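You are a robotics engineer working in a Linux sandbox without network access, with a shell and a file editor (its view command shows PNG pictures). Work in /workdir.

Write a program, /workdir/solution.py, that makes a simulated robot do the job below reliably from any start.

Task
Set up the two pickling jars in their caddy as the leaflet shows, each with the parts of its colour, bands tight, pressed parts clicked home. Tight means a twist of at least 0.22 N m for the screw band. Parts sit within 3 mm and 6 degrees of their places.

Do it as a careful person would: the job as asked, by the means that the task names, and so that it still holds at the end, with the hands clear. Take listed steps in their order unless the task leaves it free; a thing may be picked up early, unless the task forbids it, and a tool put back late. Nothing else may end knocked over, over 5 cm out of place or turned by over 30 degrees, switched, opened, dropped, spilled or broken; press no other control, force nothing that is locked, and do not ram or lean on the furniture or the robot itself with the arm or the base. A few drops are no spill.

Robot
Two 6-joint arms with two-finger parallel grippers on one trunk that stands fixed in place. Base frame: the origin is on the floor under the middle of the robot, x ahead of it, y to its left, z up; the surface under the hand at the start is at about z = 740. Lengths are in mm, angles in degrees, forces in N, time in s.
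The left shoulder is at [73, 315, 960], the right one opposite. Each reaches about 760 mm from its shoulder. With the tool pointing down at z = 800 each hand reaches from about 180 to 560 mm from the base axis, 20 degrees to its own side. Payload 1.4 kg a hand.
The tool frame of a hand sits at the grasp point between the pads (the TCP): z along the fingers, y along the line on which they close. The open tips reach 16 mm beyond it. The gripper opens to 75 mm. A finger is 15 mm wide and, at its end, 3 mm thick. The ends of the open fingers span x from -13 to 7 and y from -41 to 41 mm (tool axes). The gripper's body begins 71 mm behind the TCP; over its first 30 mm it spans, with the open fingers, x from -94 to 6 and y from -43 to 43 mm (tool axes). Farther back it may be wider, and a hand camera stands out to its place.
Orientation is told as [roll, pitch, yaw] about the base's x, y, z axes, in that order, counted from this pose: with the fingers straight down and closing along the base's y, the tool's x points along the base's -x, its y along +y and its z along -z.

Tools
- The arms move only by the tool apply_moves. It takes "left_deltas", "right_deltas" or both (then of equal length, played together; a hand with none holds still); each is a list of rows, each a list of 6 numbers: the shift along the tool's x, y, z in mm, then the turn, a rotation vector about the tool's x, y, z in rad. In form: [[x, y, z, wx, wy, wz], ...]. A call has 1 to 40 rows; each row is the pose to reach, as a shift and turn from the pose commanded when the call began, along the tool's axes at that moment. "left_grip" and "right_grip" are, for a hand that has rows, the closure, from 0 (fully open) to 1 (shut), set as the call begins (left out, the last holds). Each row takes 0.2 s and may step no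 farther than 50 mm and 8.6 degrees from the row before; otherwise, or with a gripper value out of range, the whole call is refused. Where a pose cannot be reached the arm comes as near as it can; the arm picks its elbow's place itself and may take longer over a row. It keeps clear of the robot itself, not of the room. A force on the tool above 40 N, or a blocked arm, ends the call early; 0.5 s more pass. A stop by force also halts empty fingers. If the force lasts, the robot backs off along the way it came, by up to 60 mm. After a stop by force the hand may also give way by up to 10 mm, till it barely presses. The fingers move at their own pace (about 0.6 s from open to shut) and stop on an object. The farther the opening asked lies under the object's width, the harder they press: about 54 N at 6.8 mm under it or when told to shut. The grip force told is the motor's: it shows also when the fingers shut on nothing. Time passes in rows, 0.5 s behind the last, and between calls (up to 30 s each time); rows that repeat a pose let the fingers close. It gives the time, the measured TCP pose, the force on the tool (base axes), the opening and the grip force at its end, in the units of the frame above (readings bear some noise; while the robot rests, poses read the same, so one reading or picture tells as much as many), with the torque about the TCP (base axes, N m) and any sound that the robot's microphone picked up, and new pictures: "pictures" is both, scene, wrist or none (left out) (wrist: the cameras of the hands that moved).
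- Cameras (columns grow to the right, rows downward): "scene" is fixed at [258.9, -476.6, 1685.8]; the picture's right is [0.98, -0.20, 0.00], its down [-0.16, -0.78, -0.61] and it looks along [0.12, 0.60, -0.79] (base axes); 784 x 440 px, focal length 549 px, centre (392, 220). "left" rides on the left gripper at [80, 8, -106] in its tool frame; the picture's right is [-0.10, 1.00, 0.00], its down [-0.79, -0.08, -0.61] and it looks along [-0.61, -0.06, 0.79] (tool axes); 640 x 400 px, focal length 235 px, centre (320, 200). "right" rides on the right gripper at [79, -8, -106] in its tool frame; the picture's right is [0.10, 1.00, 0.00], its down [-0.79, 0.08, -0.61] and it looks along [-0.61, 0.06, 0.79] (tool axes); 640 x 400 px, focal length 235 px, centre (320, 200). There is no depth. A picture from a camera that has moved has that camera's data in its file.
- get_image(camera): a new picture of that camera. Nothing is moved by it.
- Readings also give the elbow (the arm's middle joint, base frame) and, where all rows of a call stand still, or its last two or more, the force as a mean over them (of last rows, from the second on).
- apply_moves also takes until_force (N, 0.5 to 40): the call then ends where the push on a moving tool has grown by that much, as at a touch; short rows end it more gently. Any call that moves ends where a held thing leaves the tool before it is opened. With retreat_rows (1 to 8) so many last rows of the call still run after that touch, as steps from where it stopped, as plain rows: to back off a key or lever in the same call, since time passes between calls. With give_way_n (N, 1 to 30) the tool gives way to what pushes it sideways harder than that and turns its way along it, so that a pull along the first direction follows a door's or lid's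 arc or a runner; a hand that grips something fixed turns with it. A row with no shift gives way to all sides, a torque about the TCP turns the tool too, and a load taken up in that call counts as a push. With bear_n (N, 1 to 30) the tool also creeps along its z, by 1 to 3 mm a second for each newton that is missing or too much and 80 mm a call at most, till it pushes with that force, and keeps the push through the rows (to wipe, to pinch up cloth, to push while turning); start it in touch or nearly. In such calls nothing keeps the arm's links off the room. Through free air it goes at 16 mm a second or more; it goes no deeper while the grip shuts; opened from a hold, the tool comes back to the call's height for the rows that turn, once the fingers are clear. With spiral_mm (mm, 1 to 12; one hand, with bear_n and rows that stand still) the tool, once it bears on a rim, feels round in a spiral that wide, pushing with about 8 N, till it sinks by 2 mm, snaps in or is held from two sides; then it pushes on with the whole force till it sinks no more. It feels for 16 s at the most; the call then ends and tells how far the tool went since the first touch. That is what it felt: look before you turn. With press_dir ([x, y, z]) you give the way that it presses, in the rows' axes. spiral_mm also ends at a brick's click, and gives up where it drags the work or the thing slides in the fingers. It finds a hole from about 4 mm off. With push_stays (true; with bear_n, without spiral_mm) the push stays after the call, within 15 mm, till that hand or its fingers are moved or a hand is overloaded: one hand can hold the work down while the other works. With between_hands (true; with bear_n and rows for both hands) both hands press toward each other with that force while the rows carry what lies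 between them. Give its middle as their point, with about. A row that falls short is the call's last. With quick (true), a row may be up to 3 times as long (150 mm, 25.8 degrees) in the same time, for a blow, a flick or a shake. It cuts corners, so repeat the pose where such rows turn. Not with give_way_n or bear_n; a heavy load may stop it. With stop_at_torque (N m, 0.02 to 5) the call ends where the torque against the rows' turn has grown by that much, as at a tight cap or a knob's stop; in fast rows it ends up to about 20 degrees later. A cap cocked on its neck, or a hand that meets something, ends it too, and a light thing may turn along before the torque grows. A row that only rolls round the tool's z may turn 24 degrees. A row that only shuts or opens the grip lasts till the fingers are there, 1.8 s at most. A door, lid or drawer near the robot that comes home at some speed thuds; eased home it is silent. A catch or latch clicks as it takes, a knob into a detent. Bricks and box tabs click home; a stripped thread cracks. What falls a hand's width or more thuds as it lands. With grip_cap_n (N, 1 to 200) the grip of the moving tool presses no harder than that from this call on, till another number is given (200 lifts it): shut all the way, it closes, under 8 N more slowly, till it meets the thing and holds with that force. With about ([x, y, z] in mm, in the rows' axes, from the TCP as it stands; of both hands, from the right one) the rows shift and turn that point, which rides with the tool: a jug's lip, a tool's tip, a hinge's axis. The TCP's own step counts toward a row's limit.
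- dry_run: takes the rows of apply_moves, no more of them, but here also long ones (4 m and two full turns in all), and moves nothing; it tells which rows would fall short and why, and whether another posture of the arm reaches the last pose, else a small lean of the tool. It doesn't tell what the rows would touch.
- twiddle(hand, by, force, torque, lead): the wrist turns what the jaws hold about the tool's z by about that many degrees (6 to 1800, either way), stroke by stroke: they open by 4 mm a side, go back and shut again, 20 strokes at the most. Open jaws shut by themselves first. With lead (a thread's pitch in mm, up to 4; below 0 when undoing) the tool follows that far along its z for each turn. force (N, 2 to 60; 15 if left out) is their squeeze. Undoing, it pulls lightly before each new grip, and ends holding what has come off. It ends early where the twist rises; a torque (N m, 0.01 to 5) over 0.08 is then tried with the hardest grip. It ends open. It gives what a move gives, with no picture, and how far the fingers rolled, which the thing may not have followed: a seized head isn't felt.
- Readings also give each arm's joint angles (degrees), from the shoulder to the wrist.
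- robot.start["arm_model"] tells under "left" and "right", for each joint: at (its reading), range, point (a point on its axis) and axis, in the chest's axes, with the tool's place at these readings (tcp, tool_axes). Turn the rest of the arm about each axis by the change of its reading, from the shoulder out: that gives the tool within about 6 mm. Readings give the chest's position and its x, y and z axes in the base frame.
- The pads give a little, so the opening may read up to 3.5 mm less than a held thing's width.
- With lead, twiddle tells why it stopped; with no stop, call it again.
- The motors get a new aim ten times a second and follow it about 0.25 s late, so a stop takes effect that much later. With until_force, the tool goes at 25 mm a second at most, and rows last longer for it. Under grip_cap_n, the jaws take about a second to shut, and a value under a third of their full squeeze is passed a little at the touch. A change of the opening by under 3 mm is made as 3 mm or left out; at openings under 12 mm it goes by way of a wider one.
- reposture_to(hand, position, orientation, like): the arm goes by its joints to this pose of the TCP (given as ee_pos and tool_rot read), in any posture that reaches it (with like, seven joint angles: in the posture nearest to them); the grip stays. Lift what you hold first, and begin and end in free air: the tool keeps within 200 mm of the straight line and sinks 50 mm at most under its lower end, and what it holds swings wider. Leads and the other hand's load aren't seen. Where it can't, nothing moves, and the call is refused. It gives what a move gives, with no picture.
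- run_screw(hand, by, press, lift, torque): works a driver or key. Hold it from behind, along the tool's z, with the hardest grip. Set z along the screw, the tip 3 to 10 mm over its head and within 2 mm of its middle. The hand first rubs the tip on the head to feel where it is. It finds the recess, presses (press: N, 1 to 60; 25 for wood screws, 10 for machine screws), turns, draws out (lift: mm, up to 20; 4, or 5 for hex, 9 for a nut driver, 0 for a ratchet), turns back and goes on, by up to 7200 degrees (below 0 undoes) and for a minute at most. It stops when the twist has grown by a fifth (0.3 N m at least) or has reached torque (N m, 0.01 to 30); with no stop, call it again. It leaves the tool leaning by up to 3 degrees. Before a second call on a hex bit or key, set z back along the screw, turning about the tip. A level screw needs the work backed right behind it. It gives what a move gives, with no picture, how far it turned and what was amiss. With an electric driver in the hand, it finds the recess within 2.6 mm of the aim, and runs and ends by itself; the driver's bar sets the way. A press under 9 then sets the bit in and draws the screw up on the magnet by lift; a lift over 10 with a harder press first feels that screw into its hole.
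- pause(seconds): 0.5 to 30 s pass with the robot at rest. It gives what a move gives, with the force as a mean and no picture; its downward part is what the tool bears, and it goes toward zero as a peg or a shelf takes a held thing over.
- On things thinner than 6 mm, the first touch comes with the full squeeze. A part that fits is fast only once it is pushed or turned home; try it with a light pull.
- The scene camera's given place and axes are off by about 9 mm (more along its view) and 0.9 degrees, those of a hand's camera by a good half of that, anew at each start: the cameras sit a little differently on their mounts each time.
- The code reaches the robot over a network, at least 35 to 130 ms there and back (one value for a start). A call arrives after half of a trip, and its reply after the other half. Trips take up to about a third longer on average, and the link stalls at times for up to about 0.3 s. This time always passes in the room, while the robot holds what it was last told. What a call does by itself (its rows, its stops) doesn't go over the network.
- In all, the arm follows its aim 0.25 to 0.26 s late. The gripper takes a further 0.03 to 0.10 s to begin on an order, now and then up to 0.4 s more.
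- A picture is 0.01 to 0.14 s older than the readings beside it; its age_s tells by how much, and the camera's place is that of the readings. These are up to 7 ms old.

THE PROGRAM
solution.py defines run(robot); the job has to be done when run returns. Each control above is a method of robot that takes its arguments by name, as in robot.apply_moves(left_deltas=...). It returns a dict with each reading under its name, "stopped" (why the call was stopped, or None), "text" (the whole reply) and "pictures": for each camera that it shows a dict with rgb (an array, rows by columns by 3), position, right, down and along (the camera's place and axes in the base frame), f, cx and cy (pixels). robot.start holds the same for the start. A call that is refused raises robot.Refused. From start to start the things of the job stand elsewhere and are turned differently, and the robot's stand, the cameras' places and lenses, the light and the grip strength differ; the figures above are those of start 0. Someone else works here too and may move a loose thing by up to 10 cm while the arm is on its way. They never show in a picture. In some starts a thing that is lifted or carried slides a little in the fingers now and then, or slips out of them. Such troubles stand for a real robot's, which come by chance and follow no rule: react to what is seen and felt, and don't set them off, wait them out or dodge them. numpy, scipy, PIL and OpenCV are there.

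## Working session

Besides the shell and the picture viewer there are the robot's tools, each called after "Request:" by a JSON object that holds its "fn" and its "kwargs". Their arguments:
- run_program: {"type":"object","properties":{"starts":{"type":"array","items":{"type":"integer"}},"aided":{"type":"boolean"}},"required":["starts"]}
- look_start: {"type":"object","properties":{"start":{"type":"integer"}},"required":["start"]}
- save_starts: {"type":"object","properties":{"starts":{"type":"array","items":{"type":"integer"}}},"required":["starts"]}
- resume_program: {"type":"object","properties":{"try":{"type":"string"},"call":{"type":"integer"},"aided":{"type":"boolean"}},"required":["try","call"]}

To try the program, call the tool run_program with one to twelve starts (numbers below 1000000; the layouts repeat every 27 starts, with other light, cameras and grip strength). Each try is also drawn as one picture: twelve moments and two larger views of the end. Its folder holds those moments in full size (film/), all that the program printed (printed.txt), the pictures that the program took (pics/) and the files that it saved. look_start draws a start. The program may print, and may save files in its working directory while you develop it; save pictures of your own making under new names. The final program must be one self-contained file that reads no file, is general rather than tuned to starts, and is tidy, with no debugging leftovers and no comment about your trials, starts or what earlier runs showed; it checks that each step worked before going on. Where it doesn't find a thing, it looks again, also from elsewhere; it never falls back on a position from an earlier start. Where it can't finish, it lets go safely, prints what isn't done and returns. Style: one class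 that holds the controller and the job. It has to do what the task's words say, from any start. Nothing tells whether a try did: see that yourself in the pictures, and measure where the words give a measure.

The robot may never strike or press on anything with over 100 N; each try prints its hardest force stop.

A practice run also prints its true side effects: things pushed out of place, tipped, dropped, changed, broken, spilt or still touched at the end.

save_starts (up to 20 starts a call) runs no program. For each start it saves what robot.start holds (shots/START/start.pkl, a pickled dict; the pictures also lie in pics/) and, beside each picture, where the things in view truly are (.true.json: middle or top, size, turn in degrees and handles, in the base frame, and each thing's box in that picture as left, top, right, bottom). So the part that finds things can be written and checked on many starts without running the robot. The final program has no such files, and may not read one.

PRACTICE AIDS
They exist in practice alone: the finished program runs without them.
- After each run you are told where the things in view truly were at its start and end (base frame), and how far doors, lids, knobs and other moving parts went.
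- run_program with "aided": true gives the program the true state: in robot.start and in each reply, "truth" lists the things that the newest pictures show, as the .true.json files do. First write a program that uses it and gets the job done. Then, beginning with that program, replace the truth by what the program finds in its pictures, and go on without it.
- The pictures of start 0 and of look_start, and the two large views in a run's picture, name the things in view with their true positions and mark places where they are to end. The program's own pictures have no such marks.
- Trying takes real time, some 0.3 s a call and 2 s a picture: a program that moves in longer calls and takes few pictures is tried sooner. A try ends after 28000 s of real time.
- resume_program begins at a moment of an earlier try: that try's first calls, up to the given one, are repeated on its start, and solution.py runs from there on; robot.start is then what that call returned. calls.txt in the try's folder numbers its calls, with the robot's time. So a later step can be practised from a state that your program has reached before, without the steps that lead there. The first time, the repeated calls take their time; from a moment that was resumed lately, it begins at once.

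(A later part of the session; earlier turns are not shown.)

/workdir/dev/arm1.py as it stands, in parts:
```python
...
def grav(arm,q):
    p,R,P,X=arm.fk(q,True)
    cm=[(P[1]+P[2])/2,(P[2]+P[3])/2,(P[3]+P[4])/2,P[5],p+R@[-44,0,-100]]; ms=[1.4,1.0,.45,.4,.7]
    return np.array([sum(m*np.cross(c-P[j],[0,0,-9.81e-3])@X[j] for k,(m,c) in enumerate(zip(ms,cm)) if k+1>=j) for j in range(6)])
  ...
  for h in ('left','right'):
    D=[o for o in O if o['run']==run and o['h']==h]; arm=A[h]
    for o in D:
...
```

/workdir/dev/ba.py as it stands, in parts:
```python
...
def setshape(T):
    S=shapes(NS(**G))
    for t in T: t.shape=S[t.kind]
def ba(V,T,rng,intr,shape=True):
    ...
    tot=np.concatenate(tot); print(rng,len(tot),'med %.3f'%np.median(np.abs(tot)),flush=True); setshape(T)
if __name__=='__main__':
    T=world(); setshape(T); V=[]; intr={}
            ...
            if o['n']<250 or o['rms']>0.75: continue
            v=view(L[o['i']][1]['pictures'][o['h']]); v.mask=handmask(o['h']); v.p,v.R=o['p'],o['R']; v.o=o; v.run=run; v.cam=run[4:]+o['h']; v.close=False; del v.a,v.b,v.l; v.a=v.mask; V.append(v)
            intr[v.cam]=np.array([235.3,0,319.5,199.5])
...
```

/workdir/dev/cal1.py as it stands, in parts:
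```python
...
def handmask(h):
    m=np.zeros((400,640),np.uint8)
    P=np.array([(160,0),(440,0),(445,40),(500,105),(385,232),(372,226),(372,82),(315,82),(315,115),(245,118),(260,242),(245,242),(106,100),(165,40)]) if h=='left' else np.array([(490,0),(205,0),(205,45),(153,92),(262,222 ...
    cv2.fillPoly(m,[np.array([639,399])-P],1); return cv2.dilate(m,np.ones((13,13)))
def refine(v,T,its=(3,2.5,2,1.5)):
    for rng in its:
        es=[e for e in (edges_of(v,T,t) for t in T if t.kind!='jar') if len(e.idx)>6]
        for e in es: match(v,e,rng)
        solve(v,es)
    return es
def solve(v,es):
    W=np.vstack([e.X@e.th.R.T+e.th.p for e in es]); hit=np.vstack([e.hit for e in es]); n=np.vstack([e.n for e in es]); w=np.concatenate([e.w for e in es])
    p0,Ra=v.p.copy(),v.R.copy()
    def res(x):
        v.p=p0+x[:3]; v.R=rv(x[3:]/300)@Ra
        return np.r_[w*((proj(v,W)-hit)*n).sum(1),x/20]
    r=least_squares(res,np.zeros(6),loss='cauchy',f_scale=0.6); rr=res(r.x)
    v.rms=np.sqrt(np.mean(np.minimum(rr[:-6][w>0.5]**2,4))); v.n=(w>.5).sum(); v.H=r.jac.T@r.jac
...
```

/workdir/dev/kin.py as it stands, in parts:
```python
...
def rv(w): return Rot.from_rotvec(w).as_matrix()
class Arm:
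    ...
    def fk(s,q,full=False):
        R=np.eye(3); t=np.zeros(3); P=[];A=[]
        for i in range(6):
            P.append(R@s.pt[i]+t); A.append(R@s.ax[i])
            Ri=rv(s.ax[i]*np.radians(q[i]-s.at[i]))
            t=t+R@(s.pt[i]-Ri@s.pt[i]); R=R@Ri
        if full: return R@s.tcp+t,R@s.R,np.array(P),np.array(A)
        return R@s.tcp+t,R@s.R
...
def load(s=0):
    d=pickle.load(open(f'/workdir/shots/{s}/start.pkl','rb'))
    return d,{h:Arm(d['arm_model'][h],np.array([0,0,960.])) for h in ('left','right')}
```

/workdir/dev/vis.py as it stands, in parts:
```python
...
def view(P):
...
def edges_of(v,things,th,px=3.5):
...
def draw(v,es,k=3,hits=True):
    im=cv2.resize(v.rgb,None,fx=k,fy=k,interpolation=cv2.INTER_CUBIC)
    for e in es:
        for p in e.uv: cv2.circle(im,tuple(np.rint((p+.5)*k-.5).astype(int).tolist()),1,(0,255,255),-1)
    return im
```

```bash
cd /workdir/dev; sed -i "s/if o\['run'\]==run and o\['h'\]==h\]/if o['run']==run and o['h']==h and o['H'][0,0]>1]/" arm1.py; cat >> arm1.py <<'E'
    if run=='005_start0' and h=='left':
        for o,e in zip(D,E): print(o['i'],o['q'],o['dir'],e)
E
python3 arm1.py
```

```text
005_start0 left 27  rms [1.2  2.16 0.62 0.15 0.19 0.13] off [ 0.2   0.33 -0.21  0.94  1.23  2.46] mount [-4.56 -0.81  0.98  0.09 -0.47  0.16]
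005_start0 left 27 c rms [0.97 2.21 0.54 0.14 0.14 0.14] off [ 0.17  0.6  -1.52  1.32  1.25  2.46] mount [-3.86 -1.11  3.5   0.06 -0.62  0.16]
      comp [ 0.   -0.03  0.13  0.79  1.2  -0.  ] back [0. 0. 0. 0. 0. 0.] g [0. 0. 0. 0. 0. 0.]
005_start0 left 27 cb rms [0.75 1.93 0.56 0.13 0.14 0.07] off [ 0.22  0.61 -1.85  1.41  1.26  2.45] mount [-3.64 -1.19  3.59  0.07 -0.61  0.16]
      comp [-0.   -0.02  0.17  0.75  1.13 -0.  ] back [-0.17 -0.03  0.01  0.02 -0.01 -0.03] g [0. 0. 0. 0. 0. 0.]
005_start0 left 27 cbg rms [0.78 1.86 0.58 0.13 0.14 0.07] off [ 0.22  0.48 -1.47  1.41  1.24  2.45] mount [-3.7  -1.14  3.7   0.06 -0.6   0.17]
      comp [-0.   -0.01  0.13  0.44  2.35 -0.  ] back [-0.17 -0.02  0.02 -0.   -0.03 -0.04] g [-0.    0.05 -0.15  0.14 -0.15 -0.08]
[ 0.    3.99  4.77 -0.17 -0.13 -0.  ] [ 0.   11.01  5.63  0.66  0.15  0.  ]
0 [-48.4   3.6 104.   72.2  90.  -48.3] [0. 0. 0. 0. 0. 0.] [ 1.45 -2.51 -0.83 -0.07 -0.2  -0.04]
1 [-24.2  18.4  98.   47.5  94.9 -34.5] [ 1.  1. -1. -1.  1.  1.] [ 0.5  -1.69 -0.12 -0.22 -0.04  0.01]
2 [-21.9   5.6 110.   52.1  80.2 -34.5] [ 1. -1.  1.  1. -1.  0.] [ 0.05 -0.5  -0.15  0.03 -0.06  0.02]
4 [-22.9  -0.3 110.1  60.  102.4  19.4] [-1. -1.  1. -1.  1. -1.] [ 0.88 -2.87 -0.04 -0.09 -0.06  0.1 ]
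5 [  1.3  -7.9 115.6  56.9 103.5  -0.6] [ 1. -1.  1. -1.  1. -1.] [-0.98 -0.59 -1.23  0.02 -0.25  0.06]
6 [ 2.4 29.8 75.1 62.6 83.6 61.8] [ 1.  1. -1.  1. -1.  1.] [ 1.9   0.7   0.77 -0.21  0.3  -0.05]
7 [22.4 31.6 74.3 58.9 78.1 11.8] [ 1.  1. -1. -1. -1. -1.] [ 0.65  2.14  0.28  0.16  0.17 -0.13]
8 [17.6 39.7 63.6 58.8 91.7 52. ] [-1.  1. -1. -1.  1.  1.] [ 0.36  0.21 -0.   -0.01  0.04 -0.07]
9 [ 36.7   3.8 112.5  52.6  93.7  46.7] [ 1. -1.  1. -1.  1. -1.] [-0.72  2.67 -0.68 -0.01 -0.08 -0.16]
10 [  6.5  22.8  91.6  55.8  80.5 -44.2] [-1.  1. -1.  1. -1. -1.] [ 0.38  1.66  0.61  0.17  0.06 -0.01]
11 [-11.4  14.1 101.5  55.9  89.9 -60.4] [-1. -1.  1.  1.  1. -1.] [ 0.55  0.38  0.23 -0.1   0.02  0.03]
12 [ 17.3  10.1 106.9  72.5  99.5  85.2] [ 1. -1.  1.  1.  1.  1.] [ 0.54  0.26 -0.38  0.04 -0.04 -0.02]
13 [-13.4  17.9  91.5  61.1  92.4  47.8] [-1.  1. -1. -1. -1. -1.] [ 1.57 -2.42  0.14  0.    0.15  0.13]
14 [ 11.   25.1  92.   70.5  92.4 -18.1] [ 1.  1.  1.  1.  0. -1.] [ 0.7   0.88  1.05  0.02  0.1  -0.06]
15 [ 14.1  19.6  96.5  42.7  97.  -12.9] [ 1. -1.  1. -1.  1.  1.] [-0.21  0.58 -0.12  0.02  0.01 -0.02]
16 [-17.5  12.6 106.7  52.8  86.1 -20.1] [-1. -1.  1.  1. -1. -1.] [-0.29 -0.38  0.06  0.06 -0.    0.11]
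17 [-35.8   9.1 103.2  61.5  96.  -20.3] [-1. -1. -1.  1.  1. -1.] [ 0.87 -2.28 -0.19 -0.24 -0.02  0.03]
18 [ 12.9  -9.3 127.3  49.1  88.3 -36.8] [ 1. -1.  1. -1. -1. -1.] [-0.29  1.87 -0.53  0.09 -0.2  -0.03]
19 [ 39.6   6.7 110.5  65.2  96.4 103.7] [ 1.  1. -1.  1.  1.  1.] [ 0.31  1.77 -0.97  0.08 -0.12 -0.07]
20 [ 28.   -2.8 122.5  48.2  92.1  -4.6] [-1. -1.  1. -1. -1. -1.] [-0.16  2.78 -0.67  0.09 -0.15 -0.05]
21 [ 45.9  27.7  73.8  74.8  93.3 -18.8] [ 1.  1. -1.  1.  1. -1.] [ 0.78  2.91  0.42  0.26 -0.02 -0.12]
22 [ 25.4  -7.  120.4  51.5  92.1 -40.5] [-1. -1.  1. -1. -1. -1.] [ 0.02  2.87 -0.75  0.07 -0.26 -0.01]
23 [ 31.3  -6.  120.9  52.3  96.3 -27.4] [1. 1. 1. 1. 1. 1.] [-0.26  2.85 -0.99  0.02 -0.25 -0.03]
24 [-11.7  10.3 108.9  38.8  95.1  49.6] [-1.  1. -1. -1. -1.  1.] [ 0.05 -2.55 -0.3  -0.24 -0.08  0.  ]
25 [-27.8  22.7  87.3  57.2  75.2 -71.4] [-1.  1. -1.  1. -1. -1.] [ 1.    0.15 -0.25 -0.16  0.03  0.04]
26 [  1.7   3.6 107.8  61.3  91.4  12.1] [ 1. -1.  1.  1.  1.  1.] [-0.36 -0.15 -0.31 -0.06 -0.08 -0.  ]
27 [-32.4   0.6 103.9  75.2  90.  -32.4] [-1. -1. -1.  1. -1. -1.] [ 0.93 -1.62 -0.52 -0.08 -0.14  0.03]
005_start0 right 23  rms [2.23 4.79 2.72 0.3  0.28 0.17] off [-1.65  3.07 -4.57  6.88 -0.64 -1.79] mount [-1.83  5.63  8.33 -0.12 -0.34 -0.32]
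005_start0 right 23 c rms [1.82 4.99 2.26 0.31 0.29 0.17] off [-1.57  4.27 -3.76  5.96 -0.71 -1.75] mount [-2.09  4.3   7.37 -0.12 -0.35 -0.3 ]
      comp [-0.   -0.12 -0.16  2.33 -0.39 -0.  ] back [0. 0. 0. 0. 0. 0.] g [0. 0. 0. 0. 0. 0.]
005_start0 right 23 cb rms [1.7  4.83 2.2  0.32 0.32 0.14] off [-1.46  3.81 -4.58  6.56 -0.63 -1.68] mount [-2.65  4.14  8.97 -0.22 -0.34 -0.3 ]
      comp [ 0.   -0.07 -0.07  1.66 -1.02 -0.  ] back [-0.14 -0.18 -0.08 -0.15 -0.08 -0.02] g [0. 0. 0. 0. 0. 0.]
005_start0 right 23 cbg rms [1.69 4.84 2.21 0.32 0.32 0.14] off [-1.46  3.56 -4.36  5.86 -0.63 -1.68] mount [-2.63  4.13  8.97 -0.22 -0.33 -0.3 ]
      comp [-0.   -0.07 -0.06  1.6  -0.81 -0.  ] back [-0.14 -0.18 -0.08 -0.16 -0.08 -0.01] g [-0.    0.26 -0.29  0.73 -0.03 -0.04]
005_start27 left 27  rms [1.18 2.25 0.72 0.18 0.15 0.13] off [ 0.22  0.36 -0.21  0.89  1.37  2.01] mount [ 3.56  0.9   0.9  -0.37  0.55  0.16]
005_start27 left 27 c rms [1.   2.24 0.61 0.14 0.13 0.14] off [ 0.19  0.74 -1.5   1.54  1.37  1.96] mount [ 4.55  0.68  4.34 -0.4   0.37  0.13]
      comp [ 0.   -0.04  0.08  0.82  1.82  0.  ] back [0. 0. 0. 0. 0. 0.] g [0. 0. 0. 0. 0. 0.]
005_start27 left 27 cb rms [0.72 1.86 0.61 0.14 0.15 0.11] off [ 0.19  0.86 -1.67  1.48  1.38  1.93] mount [ 4.85  0.62  3.81 -0.37  0.38  0.12]
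      comp [-0.   -0.04  0.1   0.8   1.45 -0.  ] back [-0.19 -0.03  0.01  0.03 -0.04 -0.05] g [0. 0. 0. 0. 0. 0.]
005_start27 left 27 cbg rms [0.73 1.84 0.6  0.14 0.14 0.11] off [ 0.18  0.72 -1.47  1.48  1.35  1.92] mount [ 4.82  0.5   4.07 -0.39  0.39  0.12]
      comp [-0.   -0.03  0.09  0.74  3.5   0.  ] back [-0.19 -0.03  0.02  0.04 -0.06 -0.05] g [-0.    0.08 -0.15  0.07 -0.25  0.01]
005_start27 right 23  rms [2.7  4.38 2.77 0.3  0.31 0.16] off [-1.7   3.02 -4.07  6.33 -0.68 -1.99] mount [-4.22 -1.86  5.91 -0.07 -0.32 -0.05]
005_start27 right 23 c rms [2.   4.64 2.07 0.33 0.28 0.14] off [-1.72  4.29 -4.44  5.67 -0.77 -2.07] mount [-4.64 -2.89  5.32 -0.11 -0.34 -0.01]
      comp [-0.   -0.13  0.04  1.98 -0.62 -0.  ] back [0. 0. 0. 0. 0. 0.] g [0. 0. 0. 0. 0. 0.]
005_start27 right 23 cb rms [2.   4.47 1.92 0.31 0.26 0.11] off [-1.64  3.83 -4.94  5.6  -0.73 -2.02] mount [-4.95 -2.54  5.09 -0.15 -0.34 -0.01]
      comp [ 0.   -0.08  0.18  1.8  -1.27 -0.  ] back [-0.13 -0.1   0.03 -0.02 -0.06 -0.03] g [0. 0. 0. 0. 0. 0.]
005_start27 right 23 cbg rms [2.   4.48 1.93 0.31 0.26 0.11] off [-1.64  3.58 -4.68  5.5  -0.73 -2.02] mount [-4.93 -2.54  5.05 -0.15 -0.34 -0.01]
      comp [-0.   -0.08  0.18  1.77 -1.41 -0.  ] back [-0.13 -0.1   0.02 -0.02 -0.06 -0.03] g [-0.    0.26 -0.29  0.09  0.02 -0.04]
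```

```bash
cd /workdir/dev; cat > arm2.py <<'E'
import pickle,sys
from kin import *
from scipy.optimize import least_squares
np.set_printoptions(precision=2,suppress=True,linewidth=200)
T,O,intr=pickle.load(open('ba.pkl','rb')); A=load(0)[1]
exec(open('arm1.py').read().split('for run in')[0].split('A=load(0)[1]')[1])
for run in ('005_start0','005_start27'):
  L=pickle.load(open(f'/workdir/runs/{run}/log.pkl','rb'))
  for h in ('left','right'):
    D=[o for o in O if o['run']==run and o['h']==h and o['H'][0,0]>1]; arm=A[h]
    for o in D:
        o['tau']=grav(arm,o['q']); qp=np.array(L[max(o['i']-1,0)][1][h+'_joint angles'])[[0,1,3,4,5,6]]; o['dir']=np.sign(o['q']-qp)
        o['L']=np.linalg.cholesky(np.linalg.inv(np.linalg.inv(o['H'])*4+np.diag([.2**2]*3+[.001**2]*3)))
    def err(x,o,mode):
        dq=x[:6]+(x[12:18]*o['tau'] if 'c' in mode else 0)+(x[18:24]*o['dir'] if 'b' in mode else 0)+(x[24:30]*np.radians(o['q']-[0,20,90,60,90,0]) if 'g' in mode else 0)
        p0,Ra=arm.fk(o['q']); p1,R1=arm.fk(o['q']+dq)
        if 'B' in mode:
            Rb=rv(np.radians(x[30:33])); p1=Rb@(p1-arm.pt[0])+arm.pt[0]+x[33:36]; R1=Rb@R1
        if 'T' in mode: p1=p1+x[33:36]
        if 'A' in mode: p1=p0+x[33:36]+x[36:45].reshape(3,3)@(p0-[400,0,900])/100
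        dR=R1@Ra.T
        p=p1+dR@(o['p0']-p0)+R1@x[6:9]; R=R1@rv(np.radians(x[9:12]))@Ra.T@o['R0']
        return np.r_[o['p']-p,Rot.from_matrix(o['R']@R.T).as_rotvec()]
    for mode in ('g','B','A','Bcb','Bcbg'):
        r=least_squares(lambda x:np.r_[np.concatenate([o['L'].T@err(x,o,mode) for o in D]),x[:6]/3,x[6:9]/4,x[9:12]/.6,x[12:24]/1,x[24:33]/2,x[33:]/10],np.zeros(45),loss='soft_l1',max_nfev=25)
        E=np.array([err(r.x,o,mode) for o in D])*[1,1,1,57.3,57.3,57.3]
        print(run,h,mode,'rms',np.sqrt((E**2).mean(0)),'off',r.x[:6],'mount',r.x[6:12]); 
        print('      ',*[f'{n} {r.x[s]}' for k,n,s in (('c','comp',slice(12,18)),('b','back',slice(18,24)),('g','gain',slice(24,30)),('B','base',slice(30,36)),('A','aff',slice(33,45))) if k in mode])
E
python3 arm2.py
```

```text
005_start0 left g rms [1.04 1.58 0.58 0.14 0.19 0.23] off [ 0.26  0.41 -0.92  1.64  1.3   2.5 ] mount [-3.19 -0.66  3.64  0.11 -0.62  0.12]
       gain [-0.5  -0.43 -0.19 -0.84 -0.92 -0.05]
005_start0 left B rms [0.66 0.95 0.34 0.13 0.17 0.13] off [ 0.22 -0.05  0.31  1.13  1.26  2.41] mount [-2.81 -1.05 -4.77  0.1  -0.48 -0.02]
       base [ 0.   -0.31 -0.1   5.79  0.77 -6.78]
005_start0 left A rms [0.84 1.21 0.76 0.15 0.19 0.13] off [0.23 0.37 0.37 0.37 1.2  2.34] mount [-1.98 -3.34 -2.81  0.03 -0.51  0.01]
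       aff [ 2.43  9.04 -5.42 -0.92 -0.73 -0.82 -0.88 -2.09 -2.2  -0.82  0.3  -0.07]
005_start0 left Bcb rms [0.39 0.41 0.23 0.07 0.09 0.06] off [ 0.23 -0.32 -0.17  1.23  1.25  2.38] mount [-2.8  -1.44  0.18  0.07 -0.52 -0.01]
       comp [-0.    0.04  0.05  0.51  1.03 -0.  ] back [-0.15 -0.03  0.   -0.   -0.05 -0.02] base [ 0.   -0.35 -0.1   5.12  0.78 -3.11]
005_start0 left Bcbg rms [0.34 0.38 0.22 0.07 0.08 0.05] off [ 0.18 -0.52  0.32  0.8   1.24  2.4 ] mount [-2.77 -1.41  0.53  0.06 -0.53  0.02]
       comp [ 0.    0.06  0.01  1.03  0.08 -0.  ] back [-0.16 -0.04 -0.02  0.01 -0.05 -0.02] gain [ 0.1   0.15  0.28  0.63 -0.59  0.01] base [ 0.01 -0.32 -0.14  5.66  0.75 -1.56]
005_start0 right g rms [2.09 4.71 2.48 0.37 0.37 0.21] off [-1.4   3.18 -4.35  6.68 -0.66 -1.71] mount [-2.04  4.8   6.69 -0.17 -0.29 -0.33]
       gain [-0.42 -1.95 -1.24 -3.05  0.41 -0.12]
005_start0 right B rms [0.88 1.7  0.74 0.25 0.16 0.15] off [-0.21  0.84 -0.77  5.82 -1.15 -0.57] mount [ 2.85  3.73 -0.8  -0.27 -0.16 -0.15]
       base [-0.47 -0.87 -0.09 21.11 -3.24 -7.88]
005_start0 right A rms [1.67 2.38 1.72 0.28 0.27 0.17] off [-0.96  1.84  1.84  1.84 -0.55 -1.33] mount [ 5.58  3.64  7.87 -0.22 -0.36 -0.11]
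       aff [  5.3  -18.28  -0.7   -1.64   1.74  -0.39   1.72  -5.15   2.81  -0.78  -3.49  -1.06]
005_start0 right Bcb rms [0.5  1.51 0.84 0.22 0.09 0.12] off [-0.18  0.64  0.42  5.25 -1.09  0.85] mount [ 2.46  1.19  2.61 -0.22 -0.23 -1.61]
       comp [-0.    0.03 -0.17  0.94  1.   -0.  ] back [-0.14 -0.01  0.03 -0.01 -0.06 -0.04] base [-0.27 -0.93 -0.08 20.39 -3.35 -4.04]
005_start0 right Bcbg rms [0.76 2.41 1.04 0.25 0.13 0.15] off [-0.31  2.72  0.14  4.02 -1.15  0.55] mount [ 0.72  1.63  2.06 -0.13 -0.17 -1.64]
       comp [ 0.   -0.07 -0.14  1.51  0.07 -0.  ] back [-0.11  0.    0.03 -0.04 -0.07 -0.03] gain [-0.23  0.   -0.21  0.72 -0.31 -0.09] base [-0.21 -1.09 -0.26 13.91 -3.07  0.76]
005_start27 left g rms [1.03 1.5  0.64 0.14 0.16 0.24] off [ 0.29  0.39 -1.1   1.85  1.44  2.01] mount [ 5.09  0.8   4.49 -0.33  0.39  0.09]
       gain [-0.6  -0.67 -0.33 -0.81 -1.09 -0.04]
005_start27 left B rms [0.7  0.79 0.5  0.15 0.14 0.13] off [ 0.31 -0.07  0.08  1.45  1.37  1.97] mount [ 5.    0.44 -5.25 -0.35  0.51 -0.1 ]
       base [-0.01 -0.34 -0.14  6.1   1.47 -8.63]
005_start27 left A rms [0.84 1.09 0.63 0.17 0.15 0.13] off [0.41 0.37 0.37 0.37 1.37 1.98] mount [ 5.93 -1.22 -2.38 -0.38  0.49 -0.04]
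       aff [ 2.25  8.74 -4.93 -1.01 -0.64 -1.16 -1.07 -2.06 -0.59 -0.71  0.26  0.02]
005_start27 left Bcb rms [0.38 0.34 0.31 0.08 0.06 0.08] off [ 0.3  -0.28  0.03  1.47  1.37  1.96] mount [ 5.25  0.19 -0.04 -0.38  0.46 -0.08]
       comp [-0.    0.03 -0.03  0.57  1.23  0.  ] back [-0.13 -0.03  0.01 -0.   -0.04 -0.02] base [-0.   -0.3  -0.13  5.23  1.47 -4.34]
005_start27 left Bcbg rms [0.38 0.31 0.31 0.08 0.07 0.07] off [ 0.28 -0.29  0.08  1.37  1.36  1.95] mount [ 5.26  0.15  0.07 -0.39  0.46 -0.09]
       comp [ 0.    0.02 -0.03  0.81  0.05  0.  ] back [-0.14 -0.04 -0.    0.   -0.04 -0.03] gain [ 0.1   0.29  0.18  0.28 -0.71 -0.  ] base [ 0.   -0.28 -0.13  5.65  1.42 -4.15]
005_start27 right g rms [2.19 4.29 2.24 0.39 0.34 0.2 ] off [-1.38  3.16 -3.75  6.02 -0.76 -1.96] mount [-4.88 -2.57  4.04 -0.13 -0.33 -0.01]
       gain [-0.55 -2.03 -1.26 -2.57  0.76 -0.13]
005_start27 right B rms [0.99 1.73 0.92 0.29 0.17 0.13] off [-0.27  1.27 -0.89  5.76 -1.09 -0.8 ] mount [-0.74 -3.61 -2.19 -0.27 -0.16  0.08]
       base [-0.14 -1.03 -0.12 19.95 -3.07 -9.08]
005_start27 right A rms [1.97 2.17 1.92 0.27 0.19 0.14] off [-0.12  1.77  1.78  1.77 -0.6  -0.52] mount [ 1.99 -4.25  6.77 -0.08 -0.29  0.03]
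       aff [  5.55 -17.66  -2.42  -1.59   2.13  -0.85   1.34  -5.16   1.24  -1.15  -3.4    1.19]
005_start27 right Bcb rms [0.54 1.2  1.01 0.2  0.12 0.09] off [-0.18  0.63  1.08  4.94 -1.06 -0.71] mount [-0.72 -3.07  2.2  -0.23 -0.23  0.05]
       comp [ 0.    0.04 -0.24  1.14  1.09 -0.  ] back [-0.15 -0.02  0.02 -0.02 -0.05 -0.04] base [-0.12 -0.96 -0.08 20.37 -3.23 -3.5 ]
005_start27 right Bcbg rms [1.04 2.97 1.42 0.32 0.2  0.16] off [-0.36  2.4  -0.41  4.03 -1.12 -1.79] mount [-3.14 -1.25  1.05 -0.16 -0.02  0.63]
       comp [ 0.    0.09 -0.15  1.3  -0.06 -0.  ] back [-0.12 -0.02  0.03  0.   -0.07 -0.04] gain [-0.36 -1.49 -0.3  -0.23  0.04 -0.1 ] base [ 0.08 -1.48 -0.32 10.17 -3.71  0.74]
```

```bash
cd /workdir/dev; cat > arm3.py <<'E'
import pickle,sys
from kin import *
np.set_printoptions(precision=2,suppress=True,linewidth=200)
T,O,intr=pickle.load(open('ba.pkl','rb')); A=load(0)[1]
exec(open('arm1.py').read().split('for run in')[0].split('A=load(0)[1]')[1])
SL=dict(o=(0,6,4),m=(6,9,4),r=(9,12,.6),c=(12,18,1),b=(18,24,.5),g=(24,30,2),B=(30,33,1),T=(33,36,30),t=(36,42,.5))
for run in ('005_start0','005_start27'):
  L=pickle.load(open(f'/workdir/runs/{run}/log.pkl','rb'))
  for h in ('left','right'):
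    D=[o for o in O if o['run']==run and o['h']==h and o['H'][0,0]>1]; arm=A[h]
    for o in D:
        o['tau']=grav(arm,o['q']); qp=np.array(L[max(o['i']-1,0)][1][h+'_joint angles'])[[0,1,3,4,5,6]]; o['dir']=np.clip((o['q']-qp)/.5,-1,1)
        o['L']=np.linalg.cholesky(np.linalg.inv(np.linalg.inv(o['H'])*4+np.diag([.2**2]*3+[.001**2]*3)))
    def err(x,o):
        dq=x[:6]+x[12:18]*o['tau']+x[18:24]*o['dir']+x[24:30]*np.radians(o['q']-[0,20,90,60,90,0])+x[36:42]*np.tanh(o['tau']/0.1)
        p0,Ra=arm.fk(o['q']); p1,R1=arm.fk(o['q']+dq)
        Rb=rv(np.radians(x[30:33])); p1=Rb@(p1-arm.pt[0])+arm.pt[0]+x[33:36]; R1=Rb@R1
        dR=R1@Ra.T
        p=p1+dR@(o['p0']-p0)+R1@x[6:9]; R=R1@rv(np.radians(x[9:12]))@Ra.T@o['R0']
        return np.r_[o['p']-p,Rot.from_matrix(o['R']@R.T).as_rotvec()]
    for mode in ('omrT','omrTb','omrTbc','omrTbcB','omrTbcBgt'):
        idx=np.concatenate([np.arange(*SL[k][:2]) for k in mode]); sg=np.concatenate([np.full(SL[k][1]-SL[k][0],SL[k][2]) for k in mode])
        x=np.zeros(42); f=lambda x:np.concatenate([o['L'].T@err(x,o) for o in D])
        for it in range(4):
            r=f(x); J=np.array([(f(x+1e-3*np.eye(42)[i])-r)/1e-3 for i in idx]).T
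            w=np.ones(len(r)) if it<2 else np.repeat(1/(1+(r.reshape(-1,6)**2).mean(1)/4),6)
            x[idx]-=np.linalg.solve(J.T@(J*w[:,None])+np.diag(1/sg**2),J.T@(w*r)+x[idx]/sg**2)
        E=np.array([err(x,o) for o in D])*[1,1,1,57.3,57.3,57.3]
        print(run[4:],h,mode,'rms',np.sqrt((E**2).mean(0)),*[f'{k}{x[SL[k][0]:SL[k][1]]}' for k in mode])
E
python3 arm3.py
```

```text
start0 left omrT rms [0.69 0.95 0.45 0.16 0.19 0.14] o[ 0.33 -0.34  0.26  1.29  1.28  2.43] m[-2.51 -1.08 -4.65] r[ 0.1  -0.59  0.  ] T[ 6.16  0.67 -6.93]
start0 left omrTb rms [0.63 0.52 0.43 0.13 0.19 0.06] o[ 0.36 -0.22  0.09  1.33  1.3   2.4 ] m[-2.53 -1.25 -3.58] r[ 0.12 -0.57 -0.02] T[ 5.41  0.83 -5.91] b[-0.16 -0.   -0.02 -0.03 -0.05 -0.02]
start0 left omrTbc rms [0.48 0.45 0.36 0.12 0.12 0.06] o[ 0.33 -0.67 -0.02  1.33  1.27  2.4 ] m[-2.46 -1.42 -0.37] r[ 0.08 -0.6  -0.  ] T[ 5.59  0.75 -3.54] b[-0.15 -0.03 -0.   -0.01 -0.04 -0.02] c[ 0.    0.04  0.02  0.47  0.9  -0.01]
start0 left omrTbcB rms [0.4  0.41 0.23 0.07 0.09 0.06] o[ 0.31 -0.3  -0.21  1.25  1.25  2.4 ] m[-2.76 -1.41  0.03] r[ 0.07 -0.52  0.  ] T[ 5.13  0.78 -3.35] b[-0.15 -0.03 -0.   -0.   -0.04 -0.02] c[ 0.    0.04  0.05  0.51  0.98 -0.01] B[ 0.01 -0.34 -0.02]
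start0 left omrTbcBgt rms [0.31 0.35 0.2  0.07 0.06 0.05] o[ 0.31 -1.27  0.44  1.35  1.24  2.39] m[-2.77 -1.44  0.04] r[ 0.04 -0.54 -0.01] T[ 5.65  0.83 -4.05] b[-0.16 -0.03 -0.   -0.02 -0.04 -0.03] c[ 0.    0.14 -0.08  0.29 -0.09 -0.  ] B[ 0.01 -0.31 -0.02] g[ 0.11 -0.6   0.14  0.05 -0.17  0.01] t[ 0.   -0.02  0.01  0.17  0.13 -0.01]
start0 right omrT rms [2.16 2.08 1.38 0.35 0.42 0.18] o[-0.07  0.68 -0.42  5.51 -0.72 -0.4 ] m[ 4.14  3.62 -1.21] r[-0.26 -0.5  -0.18] T[22.72 -3.27 -5.03]
start0 right omrTb rms [1.65 2.02 1.26 0.34 0.35 0.15] o[-0.13  0.92 -1.18  5.96 -0.68 -0.45] m[3.33 3.95 0.21] r[-0.29 -0.5  -0.21] T[20.09 -3.63 -5.72] b[-0.16 -0.08 -0.05 -0.09 -0.07 -0.01]
start0 right omrTbc rms [1.23 1.61 1.21 0.26 0.24 0.15] o[-0.18 -0.3   0.4   5.3  -0.7  -0.5 ] m[3.33 4.   1.17] r[-0.22 -0.48 -0.22] T[21.6  -2.38 -4.38] b[-0.14 -0.09 -0.   -0.03 -0.07 -0.01] c[ 0.    0.08 -0.13  0.85  0.22 -0.  ]
start0 right omrTbcB rms [0.48 1.5  0.82 0.21 0.09 0.12] o[-0.24  0.61  0.44  5.24 -1.09 -0.55] m[2.49 4.28 2.52] r[-0.23 -0.24 -0.2 ] T[20.49 -3.37 -4.  ] b[-0.14 -0.01  0.02 -0.02 -0.06 -0.04] c[ 0.    0.03 -0.17  0.91  1.   -0.  ] B[-0.29 -0.91 -0.02]
start0 right omrTbcBgt rms [0.47 1.48 0.9  0.21 0.08 0.1 ] o[-0.3   1.31  0.04  4.65 -1.06 -0.55] m[2.49 4.25 2.93] r[-0.23 -0.24 -0.21] T[21.02 -3.   -3.36] b[-0.14 -0.02  0.01 -0.03 -0.06 -0.05] c[ 0.   -0.07 -0.04  0.86 -0.07 -0.  ] B[-0.24 -0.94 -0.02] g[0.13 0.91 0.12 0.48 0.3  0.02] t[ 0.    0.02  0.    0.5   0.25 -0.  ]
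start27 left omrT rms [0.77 0.82 0.56 0.17 0.16 0.13] o[ 0.45 -0.43  0.19  1.43  1.41  2.01] m[ 5.24  0.43 -5.2 ] r[-0.35  0.45 -0.07] T[ 6.53  1.36 -8.19]
start27 left omrTb rms [0.68 0.55 0.51 0.15 0.15 0.07] o[ 0.45 -0.26 -0.04  1.5   1.43  1.99] m[ 5.34  0.4  -3.96] r[-0.33  0.46 -0.07] T[ 5.58  1.47 -7.13] b[-0.14 -0.01 -0.01 -0.02 -0.06 -0.03]
start27 left omrTbc rms [0.5  0.43 0.38 0.12 0.1  0.07] o[ 0.43 -0.67  0.26  1.51  1.4   1.98] m[ 5.48  0.24 -0.42] r[-0.38  0.42 -0.06] T[ 5.79  1.38 -4.55] b[-0.13 -0.03  0.01 -0.   -0.04 -0.03] c[ 0.    0.04 -0.06  0.54  1.1   0.  ]
start27 left omrTbcB rms [0.38 0.34 0.32 0.08 0.06 0.07] o[ 0.4  -0.29  0.02  1.46  1.37  1.97] m[ 5.29  0.25 -0.12] r[-0.38  0.46 -0.06] T[ 5.29  1.44 -4.39] b[-0.13 -0.03  0.01 -0.   -0.04 -0.03] c[ 0.    0.03 -0.03  0.56  1.17  0.  ] B[ 0.   -0.29 -0.03]
start27 left omrTbcBgt rms [0.34 0.32 0.29 0.08 0.06 0.06] o[ 0.4  -0.43  0.09  1.52  1.35  1.98] m[5.32 0.23 0.09] r[-0.41  0.44 -0.06] T[ 5.7   1.48 -4.53] b[-0.14 -0.03  0.01 -0.01 -0.03 -0.03] c[ 0.    0.04 -0.04  0.24 -0.06  0.  ] B[ 0.   -0.28 -0.02] g[ 0.09  0.12  0.07 -0.07 -0.39 -0.01] t[ 0.   -0.01  0.    0.15  0.11  0.01]
start27 right omrT rms [1.99 1.82 1.41 0.32 0.38 0.14] o[-0.19  0.72 -0.46  5.46 -0.74 -0.72] m[ 0.71 -3.84 -2.91] r[-0.33 -0.45  0.15] T[21.72 -2.82 -6.46]
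start27 right omrTb rms [1.58 1.65 1.23 0.32 0.32 0.12] o[-0.07  0.86 -0.8   5.59 -0.73 -0.62] m[ 0.25 -3.36 -1.19] r[-0.31 -0.46  0.13] T[20.51 -4.03 -5.59] b[-0.17 -0.08 -0.04 -0.07 -0.06 -0.02]
start27 right omrTbc rms [1.03 1.1  1.19 0.2  0.21 0.12] o[-0.2  -0.64  1.49  4.97 -0.71 -0.75] m[ 0.15 -3.16  0.77] r[-0.24 -0.44  0.12] T[21.78 -2.01 -4.17] b[-0.15 -0.09  0.01  0.   -0.08 -0.01] c[ 0.    0.09 -0.26  1.14  0.3  -0.  ]
start27 right omrTbcB rms [0.55 1.21 1.   0.2  0.11 0.09] o[-0.25  0.65  1.07  4.98 -1.06 -0.73] m[-0.67 -3.03  2.34] r[-0.23 -0.23  0.07] T[20.34 -3.28 -3.47] b[-0.15 -0.03  0.01 -0.02 -0.06 -0.04] c[ 0.    0.04 -0.25  1.13  1.05 -0.  ] B[-0.12 -0.96 -0.02]
start27 right omrTbcBgt rms [0.63 1.13 1.05 0.19 0.14 0.08] o[-0.32  0.89  0.3   4.77 -1.07 -0.74] m[-0.68 -3.05  2.58] r[-0.23 -0.24  0.07] T[21.   -2.91 -4.61] b[-0.15 -0.04 -0.   -0.03 -0.06 -0.03] c[ 0.   -0.02 -0.12  1.05  0.01 -0.  ] B[-0.13 -0.96 -0.02] g[ 0.13  0.73  0.25  0.5  -0.31 -0.  ] t[ 0.    0.01  0.    0.48  0.09 -0.  ]
```

```bash
cd /workdir/dev; sed -e "s/for mode in ('omrT',.*/for mode in ('omrTbcBt',):/" arm3.py > arm4.py; cat >> arm4.py <<'E'
    if h=='right':
        for o,e in zip(D,E):
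            p,R,P,X=arm.fk(o['q'],True); w=np.linalg.lstsq(np.vstack([np.cross(X,o['p0']-P).T,X.T*200]),np.r_[e[:3],e[3:]/57.3*200],rcond=None)[0]*57.3
            print(o['i'],o['q'],o['dir'].round().astype(int),o['tau'][3:5],e,'dq',w, round(float(np.sqrt(((o['L'].T@(e/[1,1,1,57.3,57.3,57.3]))**2).mean())),1))
E
python3 arm4.py | head -26
```

```text
start0 left omrTbcBt rms [0.35 0.4  0.21 0.07 0.07 0.06] o[ 0.33 -0.3   0.05  1.05  1.25  2.41] m[-2.76 -1.39  0.31] r[ 0.05 -0.54 -0.  ] T[ 5.11  0.87 -2.31] b[-0.15 -0.03  0.   -0.02 -0.03 -0.02] c[ 0.    0.04  0.03  0.16  0.1  -0.  ] B[ 0.   -0.33 -0.02] t[ 0.   -0.    0.    0.19  0.16 -0.01]
start0 right omrTbcBt rms [0.52 1.53 0.9  0.21 0.08 0.12] o[-0.23  0.64  0.61  4.87 -1.05 -0.53] m[2.52 4.26 2.71] r[-0.24 -0.22 -0.21] T[20.58 -3.38 -4.03] b[-0.13 -0.01  0.02 -0.02 -0.05 -0.04] c[ 0.    0.04 -0.21  0.71 -0.42 -0.  ] B[-0.25 -0.95 -0.01] t[ 0.    0.01  0.01  0.51  0.23 -0.  ]
0 [-18.5   6.4 101.6  72.6  90.6 -18.5] [0 0 0 0 0 0] [ 0.07 -0.01] [-1.63  7.25  3.9  -1.01  0.14 -0.46] dq [ 1.23 -0.9   0.21  0.52  0.98  1.7 ] 0.4
28 [ 7.4 32.1 73.7 74.  77.1 -4.9] [ 1  1 -1  1 -1  1] [0.09 0.13] [-0.15  0.3   0.15 -0.01 -0.09 -0.02] dq [ 0.04 -0.09  0.06 -0.07  0.02  0.06] 0.5
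31 [43.4 16.5 88.1 63.7 96.8 -1.6] [ 1  1 -1 -1 -1 -1] [ 0.4  -0.07] [-0.46  0.02 -0.09 -0.03 -0.03  0.  ] dq [ 0.06 -0.07  0.11 -0.03  0.05  0.05] 0.4
32 [ -0.1  25.4  76.   67.1  76.4 -18. ] [-1  1 -1  1 -1 -1] [0.39 0.14] [ 0.61 -0.04  0.08  0.03  0.15 -0.05] dq [-0.02  0.26 -0.34  0.23 -0.02  0.03] 0.5
33 [ 15.7   3.7 109.1  61.9  89.8   9.7] [ 1 -1  1 -1  1  1] [0.23 0.  ] [-0.16 -0.21 -0.75  0.04 -0.08 -0.01] dq [-0.04 -0.07  0.21 -0.23 -0.02 -0.03] 0.4
34 [45.8 21.4 91.7 53.8 90.3 72.6] [ 1  1 -1 -1  1  1] [ 0.44 -0.  ] [ 0.11 -0.24  0.2  -0.03  0.02  0.  ] dq [-0.04 -0.01 -0.03  0.07  0.   -0.04] 0.4
35 [ 32.7   5.6 109.4  62.   95.   96.7] [-1 -1  1  1  1  1] [ 0.17 -0.05] [ 0.07  0.15  0.1   0.02  0.04 -0.02] dq [ 0.01  0.04 -0.04  0.04 -0.04  0.03] 0.3
36 [ 32.    6.6 106.5  57.9  87.7   8. ] [-1  1 -1 -1 -1 -1] [0.33 0.02] [ 0.5  -0.53  0.1  -0.06  0.06 -0.24] dq [-0.21  0.07 -0.06  0.08  0.02  0.02] 1.8
37 [ 27.8  -1.9 113.5  54.5  82.4 -36. ] [-1 -1  1 -1 -1 -1] [0.46 0.08] [-0.72  0.1  -0.93  0.11 -0.09  0.06] dq [ 0.09 -0.2   0.37 -0.3  -0.05  0.04] 1.0
38 [ 34.8   5.8 107.8  62.8 102.2  89.6] [ 1  1 -1  1  1  1] [ 0.18 -0.13] [ 0.34 -0.11  0.42  0.01  0.08 -0.08] dq [-0.07  0.04 -0.11  0.14 -0.05  0.02] 0.5
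39 [33.3 20.6 91.2 51.5 90.1 60.5] [-1  1 -1 -1 -1 -1] [ 0.53 -0.  ] [ 0.3   0.19  0.08  0.   -0.01 -0.01] dq [-0.    0.07 -0.11  0.04  0.01  0.01] 0.5
40 [ 17.8  25.6  76.9  68.9 100.   12.2] [-1  1 -1  1  1 -1] [ 0.32 -0.1 ] [ 0.75  0.43  0.56 -0.04  0.12  0.  ] dq [ 0.03  0.29 -0.5   0.34  0.01  0.03] 0.4
42 [20.8 29.  77.  61.3 87.3 19. ] [ 1  1 -1 -1  1 -1] [0.43 0.03] [ 0.31 -0.05  0.28 -0.07  0.02 -0.02] dq [-0.01  0.09 -0.19  0.14  0.06 -0.01] 0.6
43 [ 31.4  13.6  97.2  67.9 105.   43.2] [ 1 -1  1  1  1  1] [ 0.12 -0.15] [ 0.05  0.2  -0.11  0.01  0.02 -0.05] dq [ 0.01  0.04 -0.01  0.   -0.02  0.06] 0.4
44 [ 25.2   1.7 117.5  58.9  92.6  76.2] [-1 -1  1 -1 -1  1] [ 0.14 -0.03] [ 0.4  -0.39  0.42  0.05  0.13  0.  ] dq [-0.13  0.08 -0.12  0.13 -0.1  -0.13] 0.4
45 [21.  35.2 70.2 65.9 79.4 61.5] [-1  1 -1  1 -1 -1] [0.32 0.11] [-0.02  0.33  0.06 -0.05  0.    0.05] dq [ 0.05  0.06 -0.13  0.09  0.04 -0.  ] 0.5
46 [55.1 33.6 74.6 61.  97.8 72.8] [ 1 -1  1 -1  1  1] [ 0.38 -0.08] [-0.44  0.43  0.29  0.04 -0.03  0.14] dq [ 0.09  0.05 -0.15  0.05 -0.01 -0.05] 1.5
47 [ 30.1   4.8 106.4  56.9  82.3  82.1] [-1 -1  1 -1 -1  1] [0.4  0.08] [-0.7   0.24 -0.76  0.05 -0.15 -0.03] dq [ 0.11 -0.17  0.35 -0.35  0.06  0.13] 0.6
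48 [ 38.6  50.6  41.3  73.4 104.9   4.2] [ 1  1 -1  1  1 -1] [ 0.47 -0.15] [ 0.01 -0.21 -0.11 -0.05  0.06  0.01] dq [-0.02  0.02  0.01  0.04 -0.   -0.03] 0.7
50 [ 31.   10.1 101.   67.7  92.8  31.7] [ 1  1 -1  1 -1 -1] [ 0.12 -0.03] [-0.02 -0.11  0.29 -0.02 -0.06 -0.  ] dq [-0.01 -0.05 -0.03  0.04  0.05 -0.  ] 0.5
51 [35.  28.7 80.  67.9 88.2 86.5] [ 1  1 -1  0 -1  1] [0.18 0.02] [ 0.31 -0.37  0.31 -0.01  0.04  0.01] dq [-0.07  0.03 -0.11  0.12 -0.02 -0.08] 0.5
52 [49.2 43.3 45.8 70.6 76.9  4. ] [ 1  1 -1  1 -1 -1] [0.62 0.13] [ 0.46  0.15 -0.08 -0.04  0.03  0.07] dq [-0.01  0.23 -0.37  0.21 -0.02 -0.08] 0.7
53 [51.8 30.4 77.6 68.3 99.1 91. ] [ 1 -1  1 -1  1  1] [ 0.19 -0.09] [-0.26 -0.05 -0.32  0.01 -0.06  0.06] dq [ 0.03 -0.05  0.13 -0.14  0.04 -0.03] 0.4
start27 left omrTbcBt rms [0.35 0.34 0.29 0.08 0.06 0.07] o[ 0.42 -0.28  0.27  1.26  1.36  1.99] m[5.31 0.27 0.1 ] r[-0.4   0.44 -0.06] T[ 5.35  1.52 -3.37] b[-0.13 -0.03  0.01 -0.01 -0.03 -0.03] c[ 0.    0.03 -0.05  0.28  0.24  0.  ] B[-0.   -0.29 -0.03] t[ 0.   -0.    0.    0.16  0.17  0.01]
```

```bash
cd /workdir
cd dev; cat > close.py <<'E'
from ba import *
import ba as B
T,O,intr=pickle.load(open('ba.pkl','rb')); A=load(0)[1]
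exec(open('arm1.py').read().split('for run in')[0].split('A=load(0)[1]')[1])
PAR={'left':dict(o=[0.33,-0.3,0.05,1.05,1.25,2.41],m=[-2.76,-1.39,0.31],r=[0.05,-0.54,0],T=[5.11,0.87,-2.31],c=[0,0.04,0.03,0.16,0.1,0],B=[0,-0.33,0],t=[0,0,0,0.19,0.16,0]),
'right':dict(o=[-0.23,0.64,0.61,4.87,-1.05,-0.53],m=[2.52,4.26,2.71],r=[-0.24,-0.22,-0.21],T=[20.58,-3.38,-4.03],c=[0,0.04,-0.21,0.71,-0.42,0],B=[-0.25,-0.95,0],t=[0,0,0,0.51,0.23,0])}
def truetool(h,q):
    x={k:np.array(v) for k,v in PAR[h].items()}; arm=A[h]; tau=grav(arm,q)
    p1,R1=arm.fk(q+x['o']+x['c']*tau+x['t']*np.tanh(tau/.1)); Rb=rv(np.radians(x['B']))
    return Rb@(p1-arm.pt[0])+arm.pt[0]+x['T'],Rb@R1,x
def truecam(h,q,v):
    p1,R1,x=truetool(h,q); p0,Ra=A[h].fk(q)
    v.p=p1+R1@Ra.T@(v.p-p0)+R1@x['m']; v.R=R1@rv(np.radians(x['r']))@Ra.T@v.R; v.tool=(p1,R1)
def qof(r,h): return np.array(r[h+'_joint angles'])[[0,1,3,4,5,6]]
if __name__=='__main__':
    setshape(T); L=pickle.load(open('/workdir/runs/006_start0/log.pkl','rb')); V=[]
    for i,(tag,r) in enumerate(L):
        if tag.startswith('['):
            h=list(r['pictures'])[0]; v=view(r['pictures'][h]); truecam(h,qof(r,h),v); v.mask=handmask(h); v.cam='start0'+h; v.close=True; v.i=i
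            refine(v,T,(3,3,2)); V.append(v)
    ims=[]
    for v in V:
        es=[edges_of(v,T,t,5) for t in T]; im=draw(v,[e for e in es if len(e.idx)],4)[::-1,::-1]
        ims.append(im)
    sel={16:(260,240),22:(230,235),25:(260,230),28:(245,245),40:(255,225),34:(240,225)}
    W=[im[4*sel[v.i][1]:,4*sel[v.i][0]:][:560,:680] for v,im in zip(V,ims) if v.i in sel]
    cv2.imwrite('/workdir/v/a.png',np.vstack([np.hstack(W[:3]),np.hstack(W[3:])])[...,::-1])
    pickle.dump(V,open('closeV.pkl','wb'))
E
python3 close.py
```

```text
Traceback (most recent call last):
  File "/workdir/dev/close.py", line 20, in <module>
    refine(v,T,(3,3,2)); V.append(v)
    ~~~~~~^^^^^^^^^^^^^
  File "/workdir/dev/cal1.py", line 26, in refine
    solve(v,es)
    ~~~~~^^^^^^
  File "/workdir/dev/cal1.py", line 29, in solve
    W=np.vstack([e.X@e.th.R.T+e.th.p for e in es]); hit=np.vstack([e.hit for e in es]); n=np.vstack([e.n for e in es]); w=np.concatenate([e.w for e in es])
ValueError: need at least one array to concatenate
```

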